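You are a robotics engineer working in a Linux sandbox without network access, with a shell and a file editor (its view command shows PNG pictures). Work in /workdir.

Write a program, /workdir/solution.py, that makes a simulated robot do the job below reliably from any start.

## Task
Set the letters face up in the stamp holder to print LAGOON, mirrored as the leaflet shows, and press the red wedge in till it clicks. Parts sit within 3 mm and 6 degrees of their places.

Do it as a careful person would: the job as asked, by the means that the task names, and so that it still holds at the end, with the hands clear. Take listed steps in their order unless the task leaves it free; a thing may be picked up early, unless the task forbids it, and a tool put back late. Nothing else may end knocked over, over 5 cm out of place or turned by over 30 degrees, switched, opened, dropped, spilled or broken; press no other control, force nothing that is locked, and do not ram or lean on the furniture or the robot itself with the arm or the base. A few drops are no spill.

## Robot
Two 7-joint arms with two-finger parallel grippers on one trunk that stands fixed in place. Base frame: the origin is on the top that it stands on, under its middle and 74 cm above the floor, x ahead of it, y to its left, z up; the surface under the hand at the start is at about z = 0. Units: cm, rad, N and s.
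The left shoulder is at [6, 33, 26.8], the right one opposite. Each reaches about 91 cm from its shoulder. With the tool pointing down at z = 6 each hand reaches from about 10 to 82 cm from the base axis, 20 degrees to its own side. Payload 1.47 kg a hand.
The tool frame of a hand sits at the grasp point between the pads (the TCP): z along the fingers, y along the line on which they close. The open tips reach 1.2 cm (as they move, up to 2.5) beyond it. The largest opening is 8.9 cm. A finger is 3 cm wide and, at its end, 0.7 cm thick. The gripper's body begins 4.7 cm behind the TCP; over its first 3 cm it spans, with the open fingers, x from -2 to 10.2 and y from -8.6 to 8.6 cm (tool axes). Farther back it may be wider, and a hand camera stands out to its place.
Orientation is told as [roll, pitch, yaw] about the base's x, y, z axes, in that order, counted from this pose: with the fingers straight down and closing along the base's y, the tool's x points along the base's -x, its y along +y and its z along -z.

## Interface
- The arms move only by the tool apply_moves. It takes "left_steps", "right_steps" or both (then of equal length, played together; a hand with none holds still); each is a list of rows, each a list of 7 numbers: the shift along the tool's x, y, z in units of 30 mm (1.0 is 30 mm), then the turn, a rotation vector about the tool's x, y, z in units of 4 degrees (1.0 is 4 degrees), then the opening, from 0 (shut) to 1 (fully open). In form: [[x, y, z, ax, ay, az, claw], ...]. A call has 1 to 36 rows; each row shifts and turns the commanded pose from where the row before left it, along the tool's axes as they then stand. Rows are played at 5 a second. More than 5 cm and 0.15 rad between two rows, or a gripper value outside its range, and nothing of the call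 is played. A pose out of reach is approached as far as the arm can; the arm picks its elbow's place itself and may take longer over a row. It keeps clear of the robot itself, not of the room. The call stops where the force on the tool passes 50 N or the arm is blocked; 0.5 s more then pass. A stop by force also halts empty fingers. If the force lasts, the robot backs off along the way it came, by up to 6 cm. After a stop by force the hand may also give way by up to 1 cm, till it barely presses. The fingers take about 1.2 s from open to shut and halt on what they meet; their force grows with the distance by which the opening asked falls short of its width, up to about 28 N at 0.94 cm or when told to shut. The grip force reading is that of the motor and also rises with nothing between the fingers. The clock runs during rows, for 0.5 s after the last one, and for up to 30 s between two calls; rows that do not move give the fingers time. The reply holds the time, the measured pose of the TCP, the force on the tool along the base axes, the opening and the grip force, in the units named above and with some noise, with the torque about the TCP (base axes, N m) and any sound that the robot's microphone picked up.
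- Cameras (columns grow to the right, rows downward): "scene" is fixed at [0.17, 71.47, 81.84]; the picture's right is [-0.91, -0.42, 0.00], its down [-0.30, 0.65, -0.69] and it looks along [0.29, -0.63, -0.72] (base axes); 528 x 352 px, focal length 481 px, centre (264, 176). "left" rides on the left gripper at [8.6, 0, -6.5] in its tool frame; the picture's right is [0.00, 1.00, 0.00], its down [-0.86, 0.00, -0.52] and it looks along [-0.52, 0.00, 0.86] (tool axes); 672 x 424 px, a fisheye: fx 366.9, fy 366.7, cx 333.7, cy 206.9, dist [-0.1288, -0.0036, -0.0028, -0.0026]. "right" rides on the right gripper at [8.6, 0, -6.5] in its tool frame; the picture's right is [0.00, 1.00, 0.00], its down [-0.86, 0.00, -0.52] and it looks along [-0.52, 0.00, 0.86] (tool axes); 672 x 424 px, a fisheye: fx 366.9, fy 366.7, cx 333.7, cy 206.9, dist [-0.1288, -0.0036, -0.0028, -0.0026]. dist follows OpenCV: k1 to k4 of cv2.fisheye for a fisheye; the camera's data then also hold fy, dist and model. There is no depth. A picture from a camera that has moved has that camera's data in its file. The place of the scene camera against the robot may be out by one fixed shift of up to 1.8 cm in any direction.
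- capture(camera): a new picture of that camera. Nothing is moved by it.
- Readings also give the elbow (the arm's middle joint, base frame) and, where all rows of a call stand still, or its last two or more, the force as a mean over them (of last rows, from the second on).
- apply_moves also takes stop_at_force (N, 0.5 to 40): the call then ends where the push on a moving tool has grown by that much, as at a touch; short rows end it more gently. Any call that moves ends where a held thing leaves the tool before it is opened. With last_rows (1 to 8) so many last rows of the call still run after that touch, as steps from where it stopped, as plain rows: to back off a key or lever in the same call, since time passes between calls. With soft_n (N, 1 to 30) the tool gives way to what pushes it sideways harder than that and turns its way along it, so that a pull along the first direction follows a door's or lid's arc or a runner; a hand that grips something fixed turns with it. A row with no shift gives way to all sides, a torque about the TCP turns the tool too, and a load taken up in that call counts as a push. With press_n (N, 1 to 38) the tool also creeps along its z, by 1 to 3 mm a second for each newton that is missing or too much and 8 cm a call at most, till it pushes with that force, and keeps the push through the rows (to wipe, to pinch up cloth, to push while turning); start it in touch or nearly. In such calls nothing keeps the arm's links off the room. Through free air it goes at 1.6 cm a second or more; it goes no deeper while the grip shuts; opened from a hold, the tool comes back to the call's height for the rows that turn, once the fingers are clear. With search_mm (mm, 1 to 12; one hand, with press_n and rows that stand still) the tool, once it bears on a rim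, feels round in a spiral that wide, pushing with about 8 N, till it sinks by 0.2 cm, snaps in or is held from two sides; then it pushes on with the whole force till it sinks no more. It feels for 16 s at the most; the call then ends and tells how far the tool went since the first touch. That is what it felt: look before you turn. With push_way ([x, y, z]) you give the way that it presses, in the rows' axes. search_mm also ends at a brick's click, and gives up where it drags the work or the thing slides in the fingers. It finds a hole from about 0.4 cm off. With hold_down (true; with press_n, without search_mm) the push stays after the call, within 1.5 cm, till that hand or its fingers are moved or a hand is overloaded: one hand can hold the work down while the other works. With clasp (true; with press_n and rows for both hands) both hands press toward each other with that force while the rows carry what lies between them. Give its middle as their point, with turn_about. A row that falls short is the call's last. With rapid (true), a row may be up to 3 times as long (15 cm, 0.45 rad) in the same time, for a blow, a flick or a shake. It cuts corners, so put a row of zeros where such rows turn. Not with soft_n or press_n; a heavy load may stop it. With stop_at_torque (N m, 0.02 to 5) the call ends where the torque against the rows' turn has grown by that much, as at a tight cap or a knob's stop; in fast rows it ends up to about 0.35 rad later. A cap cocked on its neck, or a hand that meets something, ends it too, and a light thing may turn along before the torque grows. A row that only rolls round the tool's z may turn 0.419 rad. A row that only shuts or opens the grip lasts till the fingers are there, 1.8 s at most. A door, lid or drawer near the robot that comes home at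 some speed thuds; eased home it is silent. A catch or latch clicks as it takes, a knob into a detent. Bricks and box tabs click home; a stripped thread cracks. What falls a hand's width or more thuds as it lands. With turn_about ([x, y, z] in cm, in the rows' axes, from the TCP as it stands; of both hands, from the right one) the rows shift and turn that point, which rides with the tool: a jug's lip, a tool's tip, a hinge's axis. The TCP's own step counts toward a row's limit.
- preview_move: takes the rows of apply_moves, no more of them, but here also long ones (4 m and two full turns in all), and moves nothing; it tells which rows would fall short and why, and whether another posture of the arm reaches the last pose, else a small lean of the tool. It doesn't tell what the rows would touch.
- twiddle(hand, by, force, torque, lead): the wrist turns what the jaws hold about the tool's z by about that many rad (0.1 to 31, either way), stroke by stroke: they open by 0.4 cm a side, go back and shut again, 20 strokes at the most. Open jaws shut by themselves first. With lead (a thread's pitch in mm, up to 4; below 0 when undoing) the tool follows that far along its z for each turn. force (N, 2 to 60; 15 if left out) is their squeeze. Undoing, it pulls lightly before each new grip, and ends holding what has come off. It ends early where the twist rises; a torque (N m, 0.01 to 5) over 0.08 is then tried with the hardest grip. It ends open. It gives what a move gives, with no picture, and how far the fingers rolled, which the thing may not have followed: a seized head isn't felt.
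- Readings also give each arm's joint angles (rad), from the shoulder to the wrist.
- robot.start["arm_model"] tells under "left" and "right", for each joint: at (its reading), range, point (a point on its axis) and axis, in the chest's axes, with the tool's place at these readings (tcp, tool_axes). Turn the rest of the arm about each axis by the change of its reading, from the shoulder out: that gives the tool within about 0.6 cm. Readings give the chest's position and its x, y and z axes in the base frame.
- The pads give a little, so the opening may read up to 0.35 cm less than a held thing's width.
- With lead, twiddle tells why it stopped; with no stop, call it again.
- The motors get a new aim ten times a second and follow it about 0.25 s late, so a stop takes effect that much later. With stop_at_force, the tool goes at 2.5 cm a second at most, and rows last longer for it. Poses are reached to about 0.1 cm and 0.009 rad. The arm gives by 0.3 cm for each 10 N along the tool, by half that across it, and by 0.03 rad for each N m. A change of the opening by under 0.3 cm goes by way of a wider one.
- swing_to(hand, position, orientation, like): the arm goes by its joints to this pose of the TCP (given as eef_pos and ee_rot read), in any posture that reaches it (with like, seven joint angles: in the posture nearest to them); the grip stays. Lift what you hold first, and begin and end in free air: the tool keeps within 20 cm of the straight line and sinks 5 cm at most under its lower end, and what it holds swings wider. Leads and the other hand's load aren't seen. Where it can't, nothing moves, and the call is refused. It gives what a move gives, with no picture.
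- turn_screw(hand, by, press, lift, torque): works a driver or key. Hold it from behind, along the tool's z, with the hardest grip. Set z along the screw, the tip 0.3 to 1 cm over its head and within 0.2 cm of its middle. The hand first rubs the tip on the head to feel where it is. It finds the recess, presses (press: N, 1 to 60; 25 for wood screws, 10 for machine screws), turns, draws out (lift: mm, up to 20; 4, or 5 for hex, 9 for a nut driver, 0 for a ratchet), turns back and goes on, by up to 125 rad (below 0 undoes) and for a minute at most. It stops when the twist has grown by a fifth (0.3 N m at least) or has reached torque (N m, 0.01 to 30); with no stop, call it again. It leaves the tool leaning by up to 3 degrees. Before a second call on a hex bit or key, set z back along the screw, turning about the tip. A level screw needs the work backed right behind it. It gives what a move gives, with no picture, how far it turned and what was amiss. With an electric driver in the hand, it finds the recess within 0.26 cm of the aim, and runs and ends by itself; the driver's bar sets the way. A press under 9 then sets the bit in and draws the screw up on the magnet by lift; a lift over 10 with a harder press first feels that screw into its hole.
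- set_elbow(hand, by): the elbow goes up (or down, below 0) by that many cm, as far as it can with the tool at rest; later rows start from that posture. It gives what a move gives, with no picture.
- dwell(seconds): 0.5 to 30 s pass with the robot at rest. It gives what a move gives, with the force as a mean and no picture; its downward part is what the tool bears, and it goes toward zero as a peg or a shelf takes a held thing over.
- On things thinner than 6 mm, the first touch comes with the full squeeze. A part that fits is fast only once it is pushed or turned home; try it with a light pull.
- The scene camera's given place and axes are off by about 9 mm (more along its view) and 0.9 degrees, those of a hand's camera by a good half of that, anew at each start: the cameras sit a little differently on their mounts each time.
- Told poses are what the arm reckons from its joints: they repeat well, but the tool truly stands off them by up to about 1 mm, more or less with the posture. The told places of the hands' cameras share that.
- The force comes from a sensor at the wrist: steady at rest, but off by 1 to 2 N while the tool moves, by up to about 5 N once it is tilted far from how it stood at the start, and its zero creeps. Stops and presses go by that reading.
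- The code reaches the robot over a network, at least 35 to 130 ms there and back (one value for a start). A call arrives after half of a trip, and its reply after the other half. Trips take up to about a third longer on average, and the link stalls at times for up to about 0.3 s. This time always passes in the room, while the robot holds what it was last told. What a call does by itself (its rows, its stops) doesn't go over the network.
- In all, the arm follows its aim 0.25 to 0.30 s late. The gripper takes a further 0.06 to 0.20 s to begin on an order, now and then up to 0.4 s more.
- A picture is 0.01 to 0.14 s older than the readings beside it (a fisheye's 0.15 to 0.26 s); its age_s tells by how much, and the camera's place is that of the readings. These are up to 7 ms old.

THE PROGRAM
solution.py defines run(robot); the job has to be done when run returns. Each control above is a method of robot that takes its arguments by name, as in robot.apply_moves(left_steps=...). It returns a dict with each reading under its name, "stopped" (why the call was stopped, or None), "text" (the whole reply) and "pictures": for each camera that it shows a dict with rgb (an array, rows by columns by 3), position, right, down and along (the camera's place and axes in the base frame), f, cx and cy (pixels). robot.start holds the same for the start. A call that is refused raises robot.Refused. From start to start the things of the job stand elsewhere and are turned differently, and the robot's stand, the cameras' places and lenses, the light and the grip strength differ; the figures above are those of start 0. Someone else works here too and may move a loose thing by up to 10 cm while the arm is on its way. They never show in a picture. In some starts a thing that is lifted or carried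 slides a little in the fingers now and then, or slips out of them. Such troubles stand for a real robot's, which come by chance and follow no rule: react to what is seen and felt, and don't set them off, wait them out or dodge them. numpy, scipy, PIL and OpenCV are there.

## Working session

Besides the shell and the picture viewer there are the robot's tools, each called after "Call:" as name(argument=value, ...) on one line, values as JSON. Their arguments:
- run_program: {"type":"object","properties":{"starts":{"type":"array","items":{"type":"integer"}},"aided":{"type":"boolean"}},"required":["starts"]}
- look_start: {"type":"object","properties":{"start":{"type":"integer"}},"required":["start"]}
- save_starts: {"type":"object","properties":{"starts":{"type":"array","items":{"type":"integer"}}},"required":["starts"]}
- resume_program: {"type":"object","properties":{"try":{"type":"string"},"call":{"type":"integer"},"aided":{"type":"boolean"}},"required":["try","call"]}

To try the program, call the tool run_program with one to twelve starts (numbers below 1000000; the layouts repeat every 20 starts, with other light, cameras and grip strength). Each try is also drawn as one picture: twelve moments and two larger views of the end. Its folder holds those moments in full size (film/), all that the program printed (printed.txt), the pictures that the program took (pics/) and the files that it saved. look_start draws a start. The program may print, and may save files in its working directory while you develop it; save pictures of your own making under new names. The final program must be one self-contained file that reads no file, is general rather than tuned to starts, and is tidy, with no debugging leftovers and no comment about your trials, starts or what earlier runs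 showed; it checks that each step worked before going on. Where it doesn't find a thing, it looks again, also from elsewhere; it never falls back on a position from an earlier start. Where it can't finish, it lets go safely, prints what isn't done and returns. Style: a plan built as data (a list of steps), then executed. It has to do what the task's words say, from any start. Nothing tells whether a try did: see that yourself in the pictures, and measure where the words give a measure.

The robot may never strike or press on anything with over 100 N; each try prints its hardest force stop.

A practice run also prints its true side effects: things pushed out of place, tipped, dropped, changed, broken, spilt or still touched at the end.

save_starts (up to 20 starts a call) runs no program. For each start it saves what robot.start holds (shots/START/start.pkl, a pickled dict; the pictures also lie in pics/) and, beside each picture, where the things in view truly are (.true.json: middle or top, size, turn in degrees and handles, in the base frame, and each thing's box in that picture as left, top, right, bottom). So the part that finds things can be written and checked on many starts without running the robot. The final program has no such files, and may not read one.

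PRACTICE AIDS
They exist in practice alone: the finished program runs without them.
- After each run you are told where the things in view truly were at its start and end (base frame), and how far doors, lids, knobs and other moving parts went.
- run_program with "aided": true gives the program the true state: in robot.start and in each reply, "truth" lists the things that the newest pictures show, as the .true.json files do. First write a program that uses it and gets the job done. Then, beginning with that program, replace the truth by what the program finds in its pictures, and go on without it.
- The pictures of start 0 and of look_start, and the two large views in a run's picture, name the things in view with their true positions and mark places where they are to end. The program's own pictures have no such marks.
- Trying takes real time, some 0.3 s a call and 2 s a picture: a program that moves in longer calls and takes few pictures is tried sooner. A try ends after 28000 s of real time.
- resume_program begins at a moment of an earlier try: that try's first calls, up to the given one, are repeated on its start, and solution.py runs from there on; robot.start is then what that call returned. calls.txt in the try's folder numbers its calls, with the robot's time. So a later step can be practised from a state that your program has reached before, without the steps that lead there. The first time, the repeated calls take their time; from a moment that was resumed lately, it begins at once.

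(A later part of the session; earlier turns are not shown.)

```bash
cd /workdir; python3 -c "
import json,pickle
for s in range(20):
    th={}
    for c in ['scene','left','right']:
        for t in json.load(open(f'shots/{s}/pics/000_{c}.true.json'))['things']:
            th[(t['name'],tuple(t['centre']))]=t
    d=pickle.load(open(f'shots/{s}/start.pkl','rb'))
    print('---',s,d['left_eef_pos'],d['right_eef_pos'],d['left_ee_rot'],d['right_ee_rot'], d['pictures']['scene']['position'], d['pictures']['right']['f'],d['pictures']['right']['dist'])
    for k,t in sorted(th.items()):
        print('   ',t['name'],t['centre'],t['size'],t['yaw'],t['tilt'],t['foot_top_z'], {a:b for a,b in t.items() if a not in ('name','centre','size','yaw','tilt','foot_top_z','box')})
"
```

```text
--- 0 [45.78, 46.16, 28.68] [46.22, -1.23, 27.13] [0.0, 0.0, 0.0] [-0.002, 0.002, 0.002] [ 0.17 71.47 81.84] 366.9 [-0.1288 -0.0036 -0.0028 -0.0026]
    letter a block [34.9, -1.6, 2.4] [2.1, 2.8, 2.5] -3.0 0 [1.2, 3.7] {}
    letter c block [23.8, -27.0, 2.4] [2.2, 2.8, 2.5] -90.0 0 [1.2, 3.7] {}
    letter e block [29.3, 24.0, 2.4] [1.6, 2.8, 2.5] -90.0 0 [1.2, 3.7] {}
    letter l block [38.5, -9.0, 2.4] [1.8, 2.8, 2.5] -79.0 0 [1.2, 3.7] {}
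    letter m block [19.3, 15.5, 2.4] [2.7, 2.8, 2.5] -90.0 0 [1.2, 3.7] {}
    letter n block [32.1, -31.8, 2.4] [2.0, 2.8, 2.5] 125.0 0 [1.2, 3.7] {}
    letter o block [27.7, 18.3, 2.4] [2.6, 2.8, 2.5] 110.0 0 [1.2, 3.7] {}
    letter o block [37.9, -23.9, 2.4] [2.6, 2.8, 2.5] 36.0 0 [1.2, 3.7] {}
    letter stamp leaflet [52.0, -0.2, 13.3] [42.0, 19.3, 26.5] -92.0 0 [0.0, 26.5] {}
    red locking wedge [36.0, 13.6, 2.3] [1.4, 2.8, 2.2] -136.0 0 [1.2, 3.4] {}
    stamp holder [26.8, -2.0, 2.6] [17.4, 4.5, 2.8] -90.0 0 [1.2, 4.0] {}
    stamp project board [26.8, -2.0, 1.0] [62.0, 26.0, 2.0] -90.0 0 [0.0, 2.0] {}
--- 1 [44.11, 13.87, 27.82] [35.31, -16.93, 35.71] [0.0, 0.0, 0.0] [0.0, 0.0, 0.0] [-8.51  5.19 92.17] 366.9 [-0.1288 -0.0036 -0.0028 -0.0026]
    letter a block [21.2, -21.1, 2.4] [2.1, 2.8, 2.5] -149.0 0 [1.2, 3.7] {}
    letter c block [28.8, -27.0, 2.4] [2.2, 2.8, 2.5] -90.0 0 [1.2, 3.7] {}
    letter e block [34.3, 24.0, 2.4] [1.6, 2.8, 2.5] -90.0 0 [1.2, 3.7] {}
    letter g block [43.7, 8.0, 2.4] [2.4, 2.8, 2.5] 123.0 0 [1.2, 3.7] {}
    letter l block [42.3, -10.9, 2.4] [1.8, 2.8, 2.5] 127.0 0 [1.2, 3.7] {}
    letter m block [24.3, 15.5, 2.4] [2.7, 2.8, 2.5] -90.0 0 [1.2, 3.7] {}
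    letter n block [16.2, -3.0, 1.2] [2.0, 2.8, 2.5] 29.0 0 [0.0, 2.5] {}
    letter o block [15.6, 22.6, 1.4] [2.6, 2.8, 2.5] 71.0 90 [0.0, 2.8] {}
    letter o block [42.1, -18.3, 2.4] [2.6, 2.8, 2.5] 89.0 0 [1.2, 3.7] {}
    letter stamp leaflet [58.6, 4.7, 13.3] [42.0, 19.3, 26.5] -90.0 0 [0.0, 26.5] {}
    red locking wedge [35.1, -20.3, 2.3] [1.4, 2.8, 2.2] -146.0 0 [1.2, 3.4] {}
    stamp holder [31.8, -2.0, 2.6] [17.4, 4.5, 2.8] -90.0 0 [1.2, 4.0] {}
    stamp project board [31.8, -2.0, 1.0] [62.0, 26.0, 2.0] -90.0 0 [0.0, 2.0] {}
--- 2 [46.03, -4.95, 23.48] [37.31, -38.2, 31.88] [0.0, 0.0, 0.002] [0.0, 0.0, 0.002] [-13.21  34.51  63.26] 366.9 [-0.1288 -0.0036 -0.0028 -0.0026]
    letter a block [38.1, -21.3, 2.4] [2.1, 2.8, 2.5] -169.0 0 [1.2, 3.7] {}
    letter c block [28.8, -42.0, 2.4] [2.2, 2.8, 2.5] -90.0 0 [1.2, 3.7] {}
    letter e block [34.3, 9.0, 2.4] [1.6, 2.8, 2.5] -90.0 0 [1.2, 3.7] {}
    letter g block [19.4, -3.8, 2.4] [2.4, 2.8, 2.5] 108.0 0 [1.2, 3.7] {}
    letter l block [37.7, -7.4, 2.4] [1.8, 2.8, 2.5] -112.0 0 [1.2, 3.7] {}
    letter m block [24.3, 0.5, 2.4] [2.7, 2.8, 2.5] -90.0 0 [1.2, 3.7] {}
    letter n block [38.5, -15.2, 2.4] [2.0, 2.8, 2.5] -174.0 0 [1.2, 3.7] {}
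    letter o block [38.3, -28.2, 2.4] [2.6, 2.8, 2.5] -44.0 0 [1.2, 3.7] {}
    letter o block [44.5, -15.6, 2.4] [2.6, 2.8, 2.5] 84.0 0 [1.2, 3.7] {}
    letter stamp leaflet [57.8, -17.0, 13.3] [42.0, 19.3, 26.5] -90.0 0 [0.0, 26.5] {}
    red locking wedge [23.5, -24.4, 2.3] [1.4, 2.8, 2.2] 70.0 0 [1.2, 3.4] {}
    stamp holder [31.8, -17.0, 2.6] [17.4, 4.5, 2.8] -90.0 0 [1.2, 4.0] {}
    stamp project board [31.8, -17.0, 1.0] [62.0, 26.0, 2.0] -90.0 0 [0.0, 2.0] {}
--- 3 [44.64, 12.24, 26.99] [38.26, -25.97, 32.62] [0.0, 0.0, 0.002] [0.0, 0.0, 0.002] [-11.62  34.11  77.51] 366.9 [-0.1288 -0.0036 -0.0028 -0.0026]
    letter a block [20.9, -15.2, 2.4] [2.1, 2.8, 2.5] -1.0 0 [1.2, 3.7] {}
    letter c block [28.8, -47.0, 2.4] [2.2, 2.8, 2.5] -90.0 0 [1.2, 3.7] {}
    letter e block [34.3, 4.0, 2.4] [1.6, 2.8, 2.5] -90.0 0 [1.2, 3.7] {}
    letter g block [19.1, 0.6, 2.4] [2.4, 2.8, 2.5] -82.0 0 [1.2, 3.7] {}
    letter l block [28.0, -8.8, 2.4] [1.8, 2.8, 2.5] 175.0 0 [1.2, 3.7] {}
    letter m block [24.3, -4.5, 2.4] [2.7, 2.8, 2.5] -90.0 0 [1.2, 3.7] {}
    letter n block [19.8, -26.4, 2.4] [2.0, 2.8, 2.5] 130.0 0 [1.2, 3.7] {}
    letter o block [42.7, -23.3, 2.4] [2.6, 2.8, 2.5] 154.0 0 [1.2, 3.7] {}
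    letter o block [46.8, -15.1, 1.6] [2.6, 2.8, 2.5] -90.0 71 [-0.1, 3.4] {}
    letter stamp leaflet [57.8, -22.0, 13.3] [42.0, 19.3, 26.5] -90.0 0 [0.0, 26.5] {}
    red locking wedge [43.6, 6.2, 2.3] [1.4, 2.8, 2.2] -161.0 0 [1.2, 3.4] {}
    stamp holder [31.8, -22.0, 2.6] [17.4, 4.5, 2.8] -90.0 0 [1.2, 4.0] {}
    stamp project board [31.8, -22.0, 1.0] [62.0, 26.0, 2.0] -90.0 0 [0.0, 2.0] {}
--- 4 [34.88, 30.41, 34.68] [38.65, -6.24, 29.1] [0.0, 0.0, 0.0] [0.0, 0.0, 0.002] [-9.58 54.2  80.06] 366.9 [-0.1288 -0.0036 -0.0028 -0.0026]
    letter a block [20.2, 4.2, 2.4] [2.1, 2.8, 2.5] -80.0 0 [1.2, 3.7] {}
    letter c block [23.8, -32.0, 2.4] [2.2, 2.8, 2.5] -90.0 0 [1.2, 3.7] {}
    letter e block [29.3, 19.0, 2.4] [1.6, 2.8, 2.5] -90.0 0 [1.2, 3.7] {}
    letter g block [24.5, 21.3, 2.4] [2.4, 2.8, 2.5] 104.0 0 [1.2, 3.7] {}
    letter l block [30.8, 15.7, 2.4] [1.8, 2.8, 2.5] -80.0 0 [1.2, 3.7] {}
    letter m block [19.3, 10.5, 2.4] [2.7, 2.8, 2.5] -90.0 0 [1.2, 3.7] {}
    letter n block [18.6, -8.9, 2.4] [2.0, 2.8, 2.5] -173.0 0 [1.2, 3.7] {}
    letter o block [33.5, -0.3, 2.4] [2.6, 2.8, 2.5] -48.0 0 [1.2, 3.7] {}
    letter o block [41.6, -30.6, 1.2] [2.6, 2.8, 2.5] 89.0 0 [0.0, 2.5] {}
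    letter stamp leaflet [51.8, -6.7, 13.3] [42.0, 19.3, 26.5] -88.0 0 [0.0, 26.5] {}
    red locking wedge [15.5, 4.9, 2.3] [1.4, 2.8, 2.2] 25.0 0 [1.2, 3.4] {}
    stamp holder [26.8, -7.0, 2.6] [17.4, 4.5, 2.8] -90.0 0 [1.2, 4.0] {}
    stamp project board [26.8, -7.0, 1.0] [62.0, 26.0, 2.0] -90.0 0 [0.0, 2.0] {}
--- 5 [37.23, 12.22, 31.83] [41.55, -20.37, 27.79] [0.0, 0.0, 0.002] [0.0, 0.0, 0.002] [-1.61  8.95 98.05] 366.9 [-0.1288 -0.0036 -0.0028 -0.0026]
    letter a block [51.7, -39.3, 1.2] [2.1, 2.8, 2.5] -102.0 0 [0.0, 2.5] {}
    letter c block [33.8, -37.0, 2.4] [2.2, 2.8, 2.5] -90.0 0 [1.2, 3.7] {}
    letter e block [39.3, 14.0, 2.4] [1.6, 2.8, 2.5] -90.0 0 [1.2, 3.7] {}
    letter g block [24.6, -17.9, 2.4] [2.4, 2.8, 2.5] -178.0 0 [1.2, 3.7] {}
    letter l block [20.8, 16.8, 0.9] [1.8, 2.8, 2.5] -96.0 90 [0.0, 1.8] {}
    letter m block [29.3, 5.5, 2.4] [2.7, 2.8, 2.5] -90.0 0 [1.2, 3.7] {}
    letter n block [47.4, -31.4, 2.4] [2.0, 2.8, 2.5] -44.0 0 [1.2, 3.7] {}
    letter o block [37.1, -28.8, 2.4] [2.6, 2.8, 2.5] 50.0 0 [1.2, 3.7] {}
    letter o block [46.3, -9.5, 2.4] [2.6, 2.8, 2.5] 85.0 0 [1.2, 3.7] {}
    letter stamp leaflet [62.6, -13.3, 13.3] [42.0, 19.3, 26.5] -88.0 0 [0.0, 26.5] {}
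    red locking wedge [46.9, -0.5, 2.3] [1.4, 2.8, 2.2] -2.0 0 [1.2, 3.4] {}
    stamp holder [36.8, -12.0, 2.6] [17.4, 4.5, 2.8] -90.0 0 [1.2, 4.0] {}
    stamp project board [36.8, -12.0, 1.0] [62.0, 26.0, 2.0] -90.0 0 [0.0, 2.0] {}
--- 6 [46.28, 0.53, 30.56] [25.02, -68.23, 29.43] [0.0, -0.002, 0.0] [0.002, 0.0, 0.0] [-22.87  29.83  67.49] 366.9 [-0.1288 -0.0036 -0.0028 -0.0026]
    letter a block [32.3, -45.7, 1.1] [2.1, 2.8, 2.5] -1.0 90 [0.0, 2.1] {}
    letter c block [28.8, -37.0, 2.4] [2.2, 2.8, 2.5] -90.0 0 [1.2, 3.7] {}
    letter e block [34.3, 14.0, 2.4] [1.6, 2.8, 2.5] -90.0 0 [1.2, 3.7] {}
    letter g block [22.6, -19.1, 2.4] [2.4, 2.8, 2.5] 6.0 0 [1.2, 3.7] {}
    letter l block [25.4, -3.4, 2.4] [1.8, 2.8, 2.5] -160.0 0 [1.2, 3.7] {}
    letter m block [24.3, 5.5, 2.4] [2.7, 2.8, 2.5] -90.0 0 [1.2, 3.7] {}
    letter n block [31.3, -27.7, 2.4] [2.0, 2.8, 2.5] -170.0 0 [1.2, 3.7] {}
    letter o block [17.1, -31.1, 1.7] [2.6, 2.8, 2.5] 76.0 32 [-0.1, 3.5] {}
    letter o block [29.6, 2.7, 2.4] [2.6, 2.8, 2.5] -37.0 0 [1.2, 3.7] {}
    letter stamp leaflet [56.4, -7.6, 13.3] [42.0, 19.3, 26.5] -90.0 0 [0.0, 26.5] {}
    red locking wedge [38.0, -18.2, 2.3] [1.4, 2.8, 2.2] 89.0 0 [1.2, 3.4] {}
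    stamp holder [31.8, -12.0, 2.6] [17.4, 4.5, 2.8] -90.0 0 [1.2, 4.0] {}
    stamp project board [31.8, -12.0, 1.0] [62.0, 26.0, 2.0] -90.0 0 [0.0, 2.0] {}
--- 7 [43.66, 15.32, 27.95] [44.47, -12.82, 26.64] [0.0, 0.0, 0.0] [0.0, 0.002, 0.0] [ -0.88 -56.98  62.93] 366.9 [-0.1288 -0.0036 -0.0028 -0.0026]
    letter a block [29.4, -31.9, 2.4] [2.1, 2.8, 2.5] -120.0 0 [1.2, 3.7] {}
    letter c block [33.8, -37.0, 2.4] [2.2, 2.8, 2.5] -90.0 0 [1.2, 3.7] {}
    letter e block [39.3, 14.0, 2.4] [1.6, 2.8, 2.5] -90.0 0 [1.2, 3.7] {}
    letter g block [37.1, 22.3, 1.4] [2.4, 2.8, 2.5] -22.0 90 [0.0, 2.8] {}
    letter l block [33.6, 0.4, 2.4] [1.8, 2.8, 2.5] -54.0 0 [1.2, 3.7] {}
    letter m block [29.3, 5.5, 2.4] [2.7, 2.8, 2.5] -90.0 0 [1.2, 3.7] {}
    letter n block [29.6, -26.1, 2.4] [2.0, 2.8, 2.5] -49.0 0 [1.2, 3.7] {}
    letter o block [45.3, 13.2, 2.4] [2.6, 2.8, 2.5] -121.0 0 [1.2, 3.7] {}
    letter o block [48.2, -22.7, 2.4] [2.6, 2.8, 2.5] -175.0 0 [1.2, 3.7] {}
    letter stamp leaflet [63.5, -8.8, 13.3] [42.0, 19.3, 26.5] -90.0 0 [0.0, 26.5] {}
    red locking wedge [52.3, -16.7, 0.7] [1.4, 2.8, 2.2] 175.0 90 [0.0, 1.4] {}
    stamp holder [36.8, -12.0, 2.6] [17.4, 4.5, 2.8] -90.0 0 [1.2, 4.0] {}
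    stamp project board [36.8, -12.0, 1.0] [62.0, 26.0, 2.0] -90.0 0 [0.0, 2.0] {}
--- 8 [46.04, 5.02, 23.49] [38.47, -25.7, 35.4] [0.0, 0.0, 0.001] [0.0, 0.0, 0.002] [-8.8  -2.22 75.93] 366.9 [-0.1288 -0.0036 -0.0028 -0.0026]
    letter a block [39.1, -21.4, 2.4] [2.1, 2.8, 2.5] -113.0 0 [1.2, 3.7] {}
    letter c block [28.8, -37.0, 2.4] [2.2, 2.8, 2.5] -90.0 0 [1.2, 3.7] {}
    letter e block [34.3, 14.0, 2.4] [1.6, 2.8, 2.5] -90.0 0 [1.2, 3.7] {}
    letter g block [15.2, 12.2, 1.4] [2.4, 2.8, 2.5] 72.0 90 [0.0, 2.8] {}
    letter l block [41.3, 6.2, 2.4] [1.8, 2.8, 2.5] -56.0 0 [1.2, 3.7] {}
    letter m block [24.3, 5.5, 2.4] [2.7, 2.8, 2.5] -90.0 0 [1.2, 3.7] {}
    letter n block [43.1, -14.6, 2.4] [2.0, 2.8, 2.5] -20.0 0 [1.2, 3.7] {}
    letter o block [40.5, -39.4, 2.4] [2.6, 2.8, 2.5] 60.0 0 [1.2, 3.7] {}
    letter o block [46.7, -5.0, 1.4] [2.6, 2.8, 2.5] -80.0 90 [0.0, 2.8] {}
    letter stamp leaflet [57.8, -12.0, 13.3] [42.0, 19.3, 26.5] -90.0 0 [0.0, 26.5] {}
    red locking wedge [38.5, -45.7, 1.1] [1.4, 2.8, 2.2] -22.0 0 [0.0, 2.2] {}
    stamp holder [31.8, -12.0, 2.6] [17.4, 4.5, 2.8] -90.0 0 [1.2, 4.0] {}
    stamp project board [31.8, -12.0, 1.0] [62.0, 26.0, 2.0] -90.0 0 [0.0, 2.0] {}
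--- 9 [38.01, 31.45, 34.77] [37.9, -9.91, 34.33] [0.0, 0.0, 0.002] [0.0, -0.002, 0.002] [-21.14  41.89  83.4 ] 366.9 [-0.1288 -0.0036 -0.0028 -0.0026]
    letter a block [25.3, -27.5, 2.4] [2.1, 2.8, 2.5] 46.0 0 [1.2, 3.7] {}
    letter c block [23.8, -32.0, 2.4] [2.2, 2.8, 2.5] -90.0 0 [1.2, 3.7] {}
    letter e block [29.3, 19.0, 2.4] [1.6, 2.8, 2.5] -90.0 0 [1.2, 3.7] {}
    letter g block [19.1, 0.4, 2.4] [2.4, 2.8, 2.5] 125.0 0 [1.2, 3.7] {}
    letter l block [22.4, 25.9, 1.2] [1.8, 2.8, 2.5] -10.0 0 [0.0, 2.5] {}
    letter m block [19.3, 10.5, 2.4] [2.7, 2.8, 2.5] -90.0 0 [1.2, 3.7] {}
    letter n block [38.2, -22.3, 2.4] [2.0, 2.8, 2.5] 161.0 0 [1.2, 3.7] {}
    letter o block [30.5, 27.3, 1.4] [2.6, 2.8, 2.5] 166.0 90 [0.0, 2.8] {}
    letter o block [34.5, -40.7, 1.4] [2.6, 2.8, 2.5] -167.0 90 [0.0, 2.8] {}
    letter stamp leaflet [52.1, -7.4, 13.3] [42.0, 19.3, 26.5] -88.0 0 [0.0, 26.5] {}
    red locking wedge [10.7, -21.7, 1.4] [1.4, 2.8, 2.2] -97.0 90 [0.0, 2.8] {}
    stamp holder [26.8, -7.0, 2.6] [17.4, 4.5, 2.8] -90.0 0 [1.2, 4.0] {}
    stamp project board [26.8, -7.0, 1.0] [62.0, 26.0, 2.0] -90.0 0 [0.0, 2.0] {}
--- 10 [38.56, 6.74, 31.91] [36.81, -28.09, 32.61] [0.0, 0.0, 0.0] [-0.002, 0.0, 0.0] [-34.56  48.4  148.34] 366.9 [-0.1288 -0.0036 -0.0028 -0.0026]
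    letter a block [38.8, -9.3, 2.4] [2.1, 2.8, 2.5] 57.0 0 [1.2, 3.7] {}
    letter c block [33.8, -47.0, 2.4] [2.2, 2.8, 2.5] -90.0 0 [1.2, 3.7] {}
    letter e block [39.3, 4.0, 2.4] [1.6, 2.8, 2.5] -90.0 0 [1.2, 3.7] {}
    letter g block [43.0, 7.7, 2.4] [2.4, 2.8, 2.5] -75.0 0 [1.2, 3.7] {}
    letter l block [44.9, -16.6, 2.4] [1.8, 2.8, 2.5] 124.0 0 [1.2, 3.7] {}
    letter m block [29.3, -4.5, 2.4] [2.7, 2.8, 2.5] -90.0 0 [1.2, 3.7] {}
    letter n block [47.1, -41.2, 2.4] [2.0, 2.8, 2.5] -111.0 0 [1.2, 3.7] {}
    letter o block [26.6, 6.3, 2.4] [2.6, 2.8, 2.5] 140.0 0 [1.2, 3.7] {}
    letter o block [49.1, -50.7, 2.4] [2.6, 2.8, 2.5] -15.0 0 [1.2, 3.7] {}
    letter stamp leaflet [62.2, -20.3, 13.3] [42.0, 19.3, 26.5] -93.0 0 [0.0, 26.5] {}
    red locking wedge [46.7, -12.3, 2.3] [1.4, 2.8, 2.2] -76.0 0 [1.2, 3.4] {}
    stamp holder [36.8, -22.0, 2.6] [17.4, 4.5, 2.8] -90.0 0 [1.2, 4.0] {}
    stamp project board [36.8, -22.0, 1.0] [62.0, 26.0, 2.0] -90.0 0 [0.0, 2.0] {}
--- 11 [46.26, 2.19, 27.7] [11.76, -72.65, 27.84] [0.0, 0.0, 0.004] [0.002, 0.0, 0.0] [  2.57 -19.87 104.78] 366.9 [-0.1288 -0.0036 -0.0028 -0.0026]
    letter a block [16.1, -4.7, 1.2] [2.1, 2.8, 2.5] 51.0 0 [0.0, 2.5] {}
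    letter c block [28.8, -47.0, 2.4] [2.2, 2.8, 2.5] -90.0 0 [1.2, 3.7] {}
    letter e block [34.3, 4.0, 2.4] [1.6, 2.8, 2.5] -90.0 0 [1.2, 3.7] {}
    letter g block [39.6, 6.0, 2.4] [2.4, 2.8, 2.5] 169.0 0 [1.2, 3.7] {}
    letter l block [21.4, 4.1, 2.4] [1.8, 2.8, 2.5] -3.0 0 [1.2, 3.7] {}
    letter m block [24.3, -4.5, 2.4] [2.7, 2.8, 2.5] -90.0 0 [1.2, 3.7] {}
    letter n block [33.0, -56.9, 1.0] [2.0, 2.8, 2.5] 78.0 90 [0.0, 2.0] {}
    letter o block [19.0, -23.1, 2.4] [2.6, 2.8, 2.5] -171.0 0 [1.2, 3.7] {}
    letter o block [38.0, -56.9, 1.3] [2.6, 2.8, 2.5] 124.0 90 [0.0, 2.6] {}
    letter stamp leaflet [57.0, -18.8, 13.3] [42.0, 19.3, 26.5] -92.0 0 [0.0, 26.5] {}
    red locking wedge [20.2, -17.2, 2.3] [1.4, 2.8, 2.2] 49.0 0 [1.2, 3.4] {}
    stamp holder [31.8, -22.0, 2.6] [17.4, 4.5, 2.8] -90.0 0 [1.2, 4.0] {}
    stamp project board [31.8, -22.0, 1.0] [62.0, 26.0, 2.0] -90.0 0 [0.0, 2.0] {}
--- 12 [38.76, 5.71, 28.09] [45.21, -37.53, 26.09] [0.0, -0.002, 0.0] [0.0, 0.0, 0.0] [-1.89 27.56 77.91] 366.9 [-0.1288 -0.0036 -0.0028 -0.0026]
    letter a block [41.1, -12.3, 2.4] [2.1, 2.8, 2.5] -87.0 0 [1.2, 3.7] {}
    letter c block [28.8, -42.0, 2.4] [2.2, 2.8, 2.5] -90.0 0 [1.2, 3.7] {}
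    letter e block [34.3, 9.0, 2.4] [1.6, 2.8, 2.5] -90.0 0 [1.2, 3.7] {}
    letter g block [38.4, -4.7, 2.4] [2.4, 2.8, 2.5] -68.0 0 [1.2, 3.7] {}
    letter l block [19.8, 0.8, 2.4] [1.8, 2.8, 2.5] 160.0 0 [1.2, 3.7] {}
    letter m block [24.3, 0.5, 2.4] [2.7, 2.8, 2.5] -90.0 0 [1.2, 3.7] {}
    letter n block [44.4, -19.2, 2.4] [2.0, 2.8, 2.5] -157.0 0 [1.2, 3.7] {}
    letter o block [31.0, -0.2, 2.4] [2.6, 2.8, 2.5] 174.0 0 [1.2, 3.7] {}
    letter o block [44.6, -24.8, 2.4] [2.6, 2.8, 2.5] -11.0 0 [1.2, 3.7] {}
    letter stamp leaflet [57.6, -15.9, 13.3] [42.0, 19.3, 26.5] -90.0 0 [0.0, 26.5] {}
    red locking wedge [41.8, -32.8, 2.3] [1.4, 2.8, 2.2] -135.0 0 [1.2, 3.4] {}
    stamp holder [31.8, -17.0, 2.6] [17.4, 4.5, 2.8] -90.0 0 [1.2, 4.0] {}
    stamp project board [31.8, -17.0, 1.0] [62.0, 26.0, 2.0] -90.0 0 [0.0, 2.0] {}
--- 13 [36.78, 13.49, 35.85] [41.13, -21.21, 31.74] [0.0, 0.0, 0.002] [-0.002, 0.0, 0.002] [-11.54  32.62  84.2 ] 366.9 [-0.1288 -0.0036 -0.0028 -0.0026]
    letter a block [47.3, -37.2, 2.4] [2.1, 2.8, 2.5] -170.0 0 [1.2, 3.7] {}
    letter c block [33.8, -32.0, 2.4] [2.2, 2.8, 2.5] -90.0 0 [1.2, 3.7] {}
    letter e block [39.3, 19.0, 2.4] [1.6, 2.8, 2.5] -90.0 0 [1.2, 3.7] {}
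    letter g block [39.8, 23.6, 2.4] [2.4, 2.8, 2.5] -43.0 0 [1.2, 3.7] {}
    letter l block [38.8, 5.3, 2.4] [1.8, 2.8, 2.5] -7.0 0 [1.2, 3.7] {}
    letter m block [29.3, 10.5, 2.4] [2.7, 2.8, 2.5] -90.0 0 [1.2, 3.7] {}
    letter n block [40.5, -34.9, 2.4] [2.0, 2.8, 2.5] 180.0 0 [1.2, 3.7] {}
    letter o block [35.4, -20.9, 2.4] [2.6, 2.8, 2.5] -177.0 0 [1.2, 3.7] {}
    letter o block [48.4, 1.3, 2.4] [2.6, 2.8, 2.5] 97.0 0 [1.2, 3.7] {}
    letter stamp leaflet [61.6, -6.6, 13.3] [42.0, 19.3, 26.5] -89.0 0 [0.0, 26.5] {}
    red locking wedge [21.9, -26.4, 0.7] [1.4, 2.8, 2.2] -157.0 90 [0.0, 1.4] {}
    stamp holder [36.8, -7.0, 2.6] [17.4, 4.5, 2.8] -90.0 0 [1.2, 4.0] {}
    stamp project board [36.8, -7.0, 1.0] [62.0, 26.0, 2.0] -90.0 0 [0.0, 2.0] {}
--- 14 [48.21, 9.78, 29.65] [33.73, -19.96, 36.13] [0.0, 0.0, 0.0] [-0.002, 0.0, 0.0] [-25.69  32.14  67.04] 366.9 [-0.1288 -0.0036 -0.0028 -0.0026]
    letter a block [41.5, -40.1, 1.1] [2.1, 2.8, 2.5] 17.0 90 [0.0, 2.1] {}
    letter c block [23.8, -32.0, 2.4] [2.2, 2.8, 2.5] -90.0 0 [1.2, 3.7] {}
    letter e block [29.3, 19.0, 2.4] [1.6, 2.8, 2.5] -90.0 0 [1.2, 3.7] {}
    letter g block [31.2, 5.8, 2.4] [2.4, 2.8, 2.5] 45.0 0 [1.2, 3.7] {}
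    letter l block [16.4, -5.8, 2.4] [1.8, 2.8, 2.5] 105.0 0 [1.2, 3.7] {}
    letter m block [19.3, 10.5, 2.4] [2.7, 2.8, 2.5] -90.0 0 [1.2, 3.7] {}
    letter n block [38.9, 1.5, 2.4] [2.0, 2.8, 2.5] 177.0 0 [1.2, 3.7] {}
    letter o block [31.0, -18.8, 2.4] [2.6, 2.8, 2.5] -99.0 0 [1.2, 3.7] {}
    letter o block [32.6, -7.4, 2.4] [2.6, 2.8, 2.5] -143.0 0 [1.2, 3.7] {}
    letter stamp leaflet [52.3, -6.6, 13.3] [42.0, 19.3, 26.5] -91.0 0 [0.0, 26.5] {}
    red locking wedge [20.6, -1.5, 2.3] [1.4, 2.8, 2.2] -59.0 0 [1.2, 3.4] {}
    stamp holder [26.8, -7.0, 2.6] [17.4, 4.5, 2.8] -90.0 0 [1.2, 4.0] {}
    stamp project board [26.8, -7.0, 1.0] [62.0, 26.0, 2.0] -90.0 0 [0.0, 2.0] {}
--- 15 [35.73, 16.03, 32.23] [40.2, -22.89, 30.44] [0.0, 0.0, 0.002] [0.0, 0.0, 0.0] [-17.71  40.57  77.38] 366.9 [-0.1288 -0.0036 -0.0028 -0.0026]
    letter a block [34.7, 4.9, 2.4] [2.1, 2.8, 2.5] 80.0 0 [1.2, 3.7] {}
    letter c block [23.8, -32.0, 2.4] [2.2, 2.8, 2.5] -90.0 0 [1.2, 3.7] {}
    letter e block [29.3, 19.0, 2.4] [1.6, 2.8, 2.5] -90.0 0 [1.2, 3.7] {}
    letter g block [33.1, -14.8, 2.4] [2.4, 2.8, 2.5] -8.0 0 [1.2, 3.7] {}
    letter l block [37.3, -1.9, 2.4] [1.8, 2.8, 2.5] -88.0 0 [1.2, 3.7] {}
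    letter m block [19.3, 10.5, 2.4] [2.7, 2.8, 2.5] -90.0 0 [1.2, 3.7] {}
    letter n block [36.1, -40.2, 1.2] [2.0, 2.8, 2.5] 81.0 0 [0.0, 2.5] {}
    letter o block [15.8, -3.9, 2.4] [2.6, 2.8, 2.5] -112.0 0 [1.2, 3.7] {}
    letter o block [21.3, -4.1, 2.4] [2.6, 2.8, 2.5] 60.0 0 [1.2, 3.7] {}
    letter stamp leaflet [52.9, -10.1, 13.3] [42.0, 19.3, 26.5] -92.0 0 [0.0, 26.5] {}
    red locking wedge [32.8, 22.3, 2.3] [1.4, 2.8, 2.2] 110.0 0 [1.2, 3.4] {}
    stamp holder [26.8, -7.0, 2.6] [17.4, 4.5, 2.8] -90.0 0 [1.2, 4.0] {}
    stamp project board [26.8, -7.0, 1.0] [62.0, 26.0, 2.0] -90.0 0 [0.0, 2.0] {}
--- 16 [27.22, 66.95, 33.86] [46.21, -1.89, 26.11] [0.0, 0.0, 0.0] [-0.002, 0.002, 0.0] [-13.46   7.98 108.1 ] 366.9 [-0.1288 -0.0036 -0.0028 -0.0026]
    folded teal t-shirt [39.5, 85.5, 3.1] [18.9, 22.9, 2.1] -89.0 0 [1.8, 4.3] {}
    folded teal t-shirt [39.8, 86.0, 1.0] [18.9, 22.9, 2.1] -91.0 0 [-0.2, 2.2] {}
    letter a block [17.5, -31.5, 2.4] [2.1, 2.8, 2.5] -8.0 0 [1.2, 3.7] {}
    letter c block [23.8, -32.0, 2.4] [2.2, 2.8, 2.5] -90.0 0 [1.2, 3.7] {}
    letter e block [29.3, 19.0, 2.4] [1.6, 2.8, 2.5] -90.0 0 [1.2, 3.7] {}
    letter g block [36.7, 5.3, 2.4] [2.4, 2.8, 2.5] -127.0 0 [1.2, 3.7] {}
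    letter l block [17.3, -6.6, 2.4] [1.8, 2.8, 2.5] 26.0 0 [1.2, 3.7] {}
    letter m block [19.3, 10.5, 2.4] [2.7, 2.8, 2.5] -90.0 0 [1.2, 3.7] {}
    letter n block [33.8, -15.5, 2.4] [2.0, 2.8, 2.5] -142.0 0 [1.2, 3.7] {}
    letter o block [17.5, 18.0, 2.4] [2.6, 2.8, 2.5] -56.0 0 [1.2, 3.7] {}
    letter o block [37.8, -26.8, 2.4] [2.6, 2.8, 2.5] 33.0 0 [1.2, 3.7] {}
    letter stamp leaflet [51.1, -10.7, 13.3] [42.0, 19.3, 26.5] -90.0 0 [0.0, 26.5] {}
    red locking wedge [24.8, 23.2, 2.3] [1.4, 2.8, 2.2] -173.0 0 [1.2, 3.4] {}
    stamp holder [26.8, -7.0, 2.6] [17.4, 4.5, 2.8] -90.0 0 [1.2, 4.0] {}
    stamp project board [26.8, -7.0, 1.0] [62.0, 26.0, 2.0] -90.0 0 [0.0, 2.0] {}
--- 17 [51.26, 0.75, 29.56] [45.5, -42.56, 31.82] [0.002, -0.001, 0.002] [-0.002, 0.0, 0.003] [-22.37  34.07  71.62] 366.9 [-0.1288 -0.0036 -0.0028 -0.0026]
    letter a block [37.2, -5.7, 2.4] [2.1, 2.8, 2.5] -134.0 0 [1.2, 3.7] {}
    letter c block [23.8, -42.0, 2.4] [2.2, 2.8, 2.5] -90.0 0 [1.2, 3.7] {}
    letter e block [29.3, 9.0, 2.4] [1.6, 2.8, 2.5] -90.0 0 [1.2, 3.7] {}
    letter g block [35.1, -34.6, 2.4] [2.4, 2.8, 2.5] 81.0 0 [1.2, 3.7] {}
    letter l block [14.6, -12.5, 2.4] [1.8, 2.8, 2.5] -165.0 0 [1.2, 3.7] {}
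    letter m block [19.3, 0.5, 2.4] [2.7, 2.8, 2.5] -90.0 0 [1.2, 3.7] {}
    letter n block [14.8, -6.5, 2.4] [2.0, 2.8, 2.5] 131.0 0 [1.2, 3.7] {}
    letter o block [29.6, 13.7, 2.4] [2.6, 2.8, 2.5] -144.0 0 [1.2, 3.7] {}
    letter o block [38.3, -12.3, 2.4] [2.6, 2.8, 2.5] 10.0 0 [1.2, 3.7] {}
    letter stamp leaflet [51.9, -13.3, 13.3] [42.0, 19.3, 26.5] -92.0 0 [0.0, 26.5] {}
    red locking wedge [10.9, 5.7, 0.7] [1.4, 2.8, 2.2] -1.0 90 [0.0, 1.4] {}
    stamp holder [26.8, -17.0, 2.6] [17.4, 4.5, 2.8] -90.0 0 [1.2, 4.0] {}
    stamp project board [26.8, -17.0, 1.0] [62.0, 26.0, 2.0] -90.0 0 [0.0, 2.0] {}
--- 18 [41.9, 19.86, 30.67] [38.18, -8.75, 31.16] [0.0, -0.005, 0.0] [0.0, 0.0, 0.0] [-16.2   44.89  73.77] 366.9 [-0.1288 -0.0036 -0.0028 -0.0026]
    letter a block [26.9, -0.5, 2.4] [2.1, 2.8, 2.5] 149.0 0 [1.2, 3.7] {}
    letter c block [33.8, -32.0, 2.4] [2.2, 2.8, 2.5] -90.0 0 [1.2, 3.7] {}
    letter e block [39.3, 19.0, 2.4] [1.6, 2.8, 2.5] -90.0 0 [1.2, 3.7] {}
    letter g block [40.0, 25.1, 2.0] [2.4, 2.8, 2.5] 35.0 33 [-0.1, 4.0] {}
    letter l block [21.9, 7.6, 1.2] [1.8, 2.8, 2.5] -152.0 0 [0.0, 2.5] {}
    letter m block [29.3, 10.5, 2.4] [2.7, 2.8, 2.5] -90.0 0 [1.2, 3.7] {}
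    letter n block [21.4, -14.2, 1.0] [2.0, 2.8, 2.5] 65.0 90 [0.0, 2.0] {}
    letter o block [39.1, -23.5, 2.4] [2.6, 2.8, 2.5] -10.0 0 [1.2, 3.7] {}
    letter o block [42.4, 7.4, 2.4] [2.6, 2.8, 2.5] -22.0 0 [1.2, 3.7] {}
    letter stamp leaflet [62.8, -7.0, 13.3] [42.0, 19.3, 26.5] -90.0 0 [0.0, 26.5] {}
    red locking wedge [47.0, -14.7, 2.3] [1.4, 2.8, 2.2] -21.0 0 [1.2, 3.4] {}
    stamp holder [36.8, -7.0, 2.6] [17.4, 4.5, 2.8] -90.0 0 [1.2, 4.0] {}
    stamp project board [36.8, -7.0, 1.0] [62.0, 26.0, 2.0] -90.0 0 [0.0, 2.0] {}
--- 19 [46.28, 0.32, 34.77] [40.33, -46.66, 26.32] [0.0, 0.0, 0.002] [0.0, 0.0, 0.0] [ -5.93 -62.77  73.69] 366.9 [-0.1288 -0.0036 -0.0028 -0.0026]
    letter a block [23.7, -19.8, 2.4] [2.1, 2.8, 2.5] -36.0 0 [1.2, 3.7] {}
    letter c block [28.8, -37.0, 2.4] [2.2, 2.8, 2.5] -90.0 0 [1.2, 3.7] {}
    letter e block [34.3, 14.0, 2.4] [1.6, 2.8, 2.5] -90.0 0 [1.2, 3.7] {}
    letter g block [44.0, -28.8, 2.4] [2.4, 2.8, 2.5] 44.0 0 [1.2, 3.7] {}
    letter l block [41.1, 3.6, 2.4] [1.8, 2.8, 2.5] -132.0 0 [1.2, 3.7] {}
    letter m block [24.3, 5.5, 2.4] [2.7, 2.8, 2.5] -90.0 0 [1.2, 3.7] {}
    letter n block [26.1, -32.4, 2.4] [2.0, 2.8, 2.5] -66.0 0 [1.2, 3.7] {}
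    letter o block [44.4, 8.5, 2.4] [2.6, 2.8, 2.5] 162.0 0 [1.2, 3.7] {}
    letter o block [46.6, -12.6, 1.4] [2.6, 2.8, 2.5] -102.0 90 [0.0, 2.8] {}
    letter stamp leaflet [57.8, -12.0, 13.3] [42.0, 19.3, 26.5] -90.0 0 [0.0, 26.5] {}
    red locking wedge [33.5, -44.6, 1.1] [1.4, 2.8, 2.2] 89.0 0 [0.0, 2.2] {}
    stamp holder [31.8, -12.0, 2.6] [17.4, 4.5, 2.8] -90.0 0 [1.2, 4.0] {}
    stamp project board [31.8, -12.0, 1.0] [62.0, 26.0, 2.0] -90.0 0 [0.0, 2.0] {}
```

```bash
cd /workdir; python3 -c "
import pickle,cv2,numpy as np
ims=[]
for s in range(20):
    d=pickle.load(open(f'shots/{s}/start.pkl','rb'))
    ims.append(d['pictures']['scene']['rgb'][:,:,::-1])
cv2.imwrite('m_scene.png',np.vstack([np.hstack(ims[i*4:i*4+4]) for i in range(5)]))
d=pickle.load(open(f'shots/0/start.pkl','rb'))
im=d['pictures']['right']['rgb'][::-1,::-1,::-1]
cv2.imwrite('r0.png',cv2.resize(im,None,fx=2.5,fy=2.5,interpolation=cv2.INTER_CUBIC))
"
```

```text
(no output)
```

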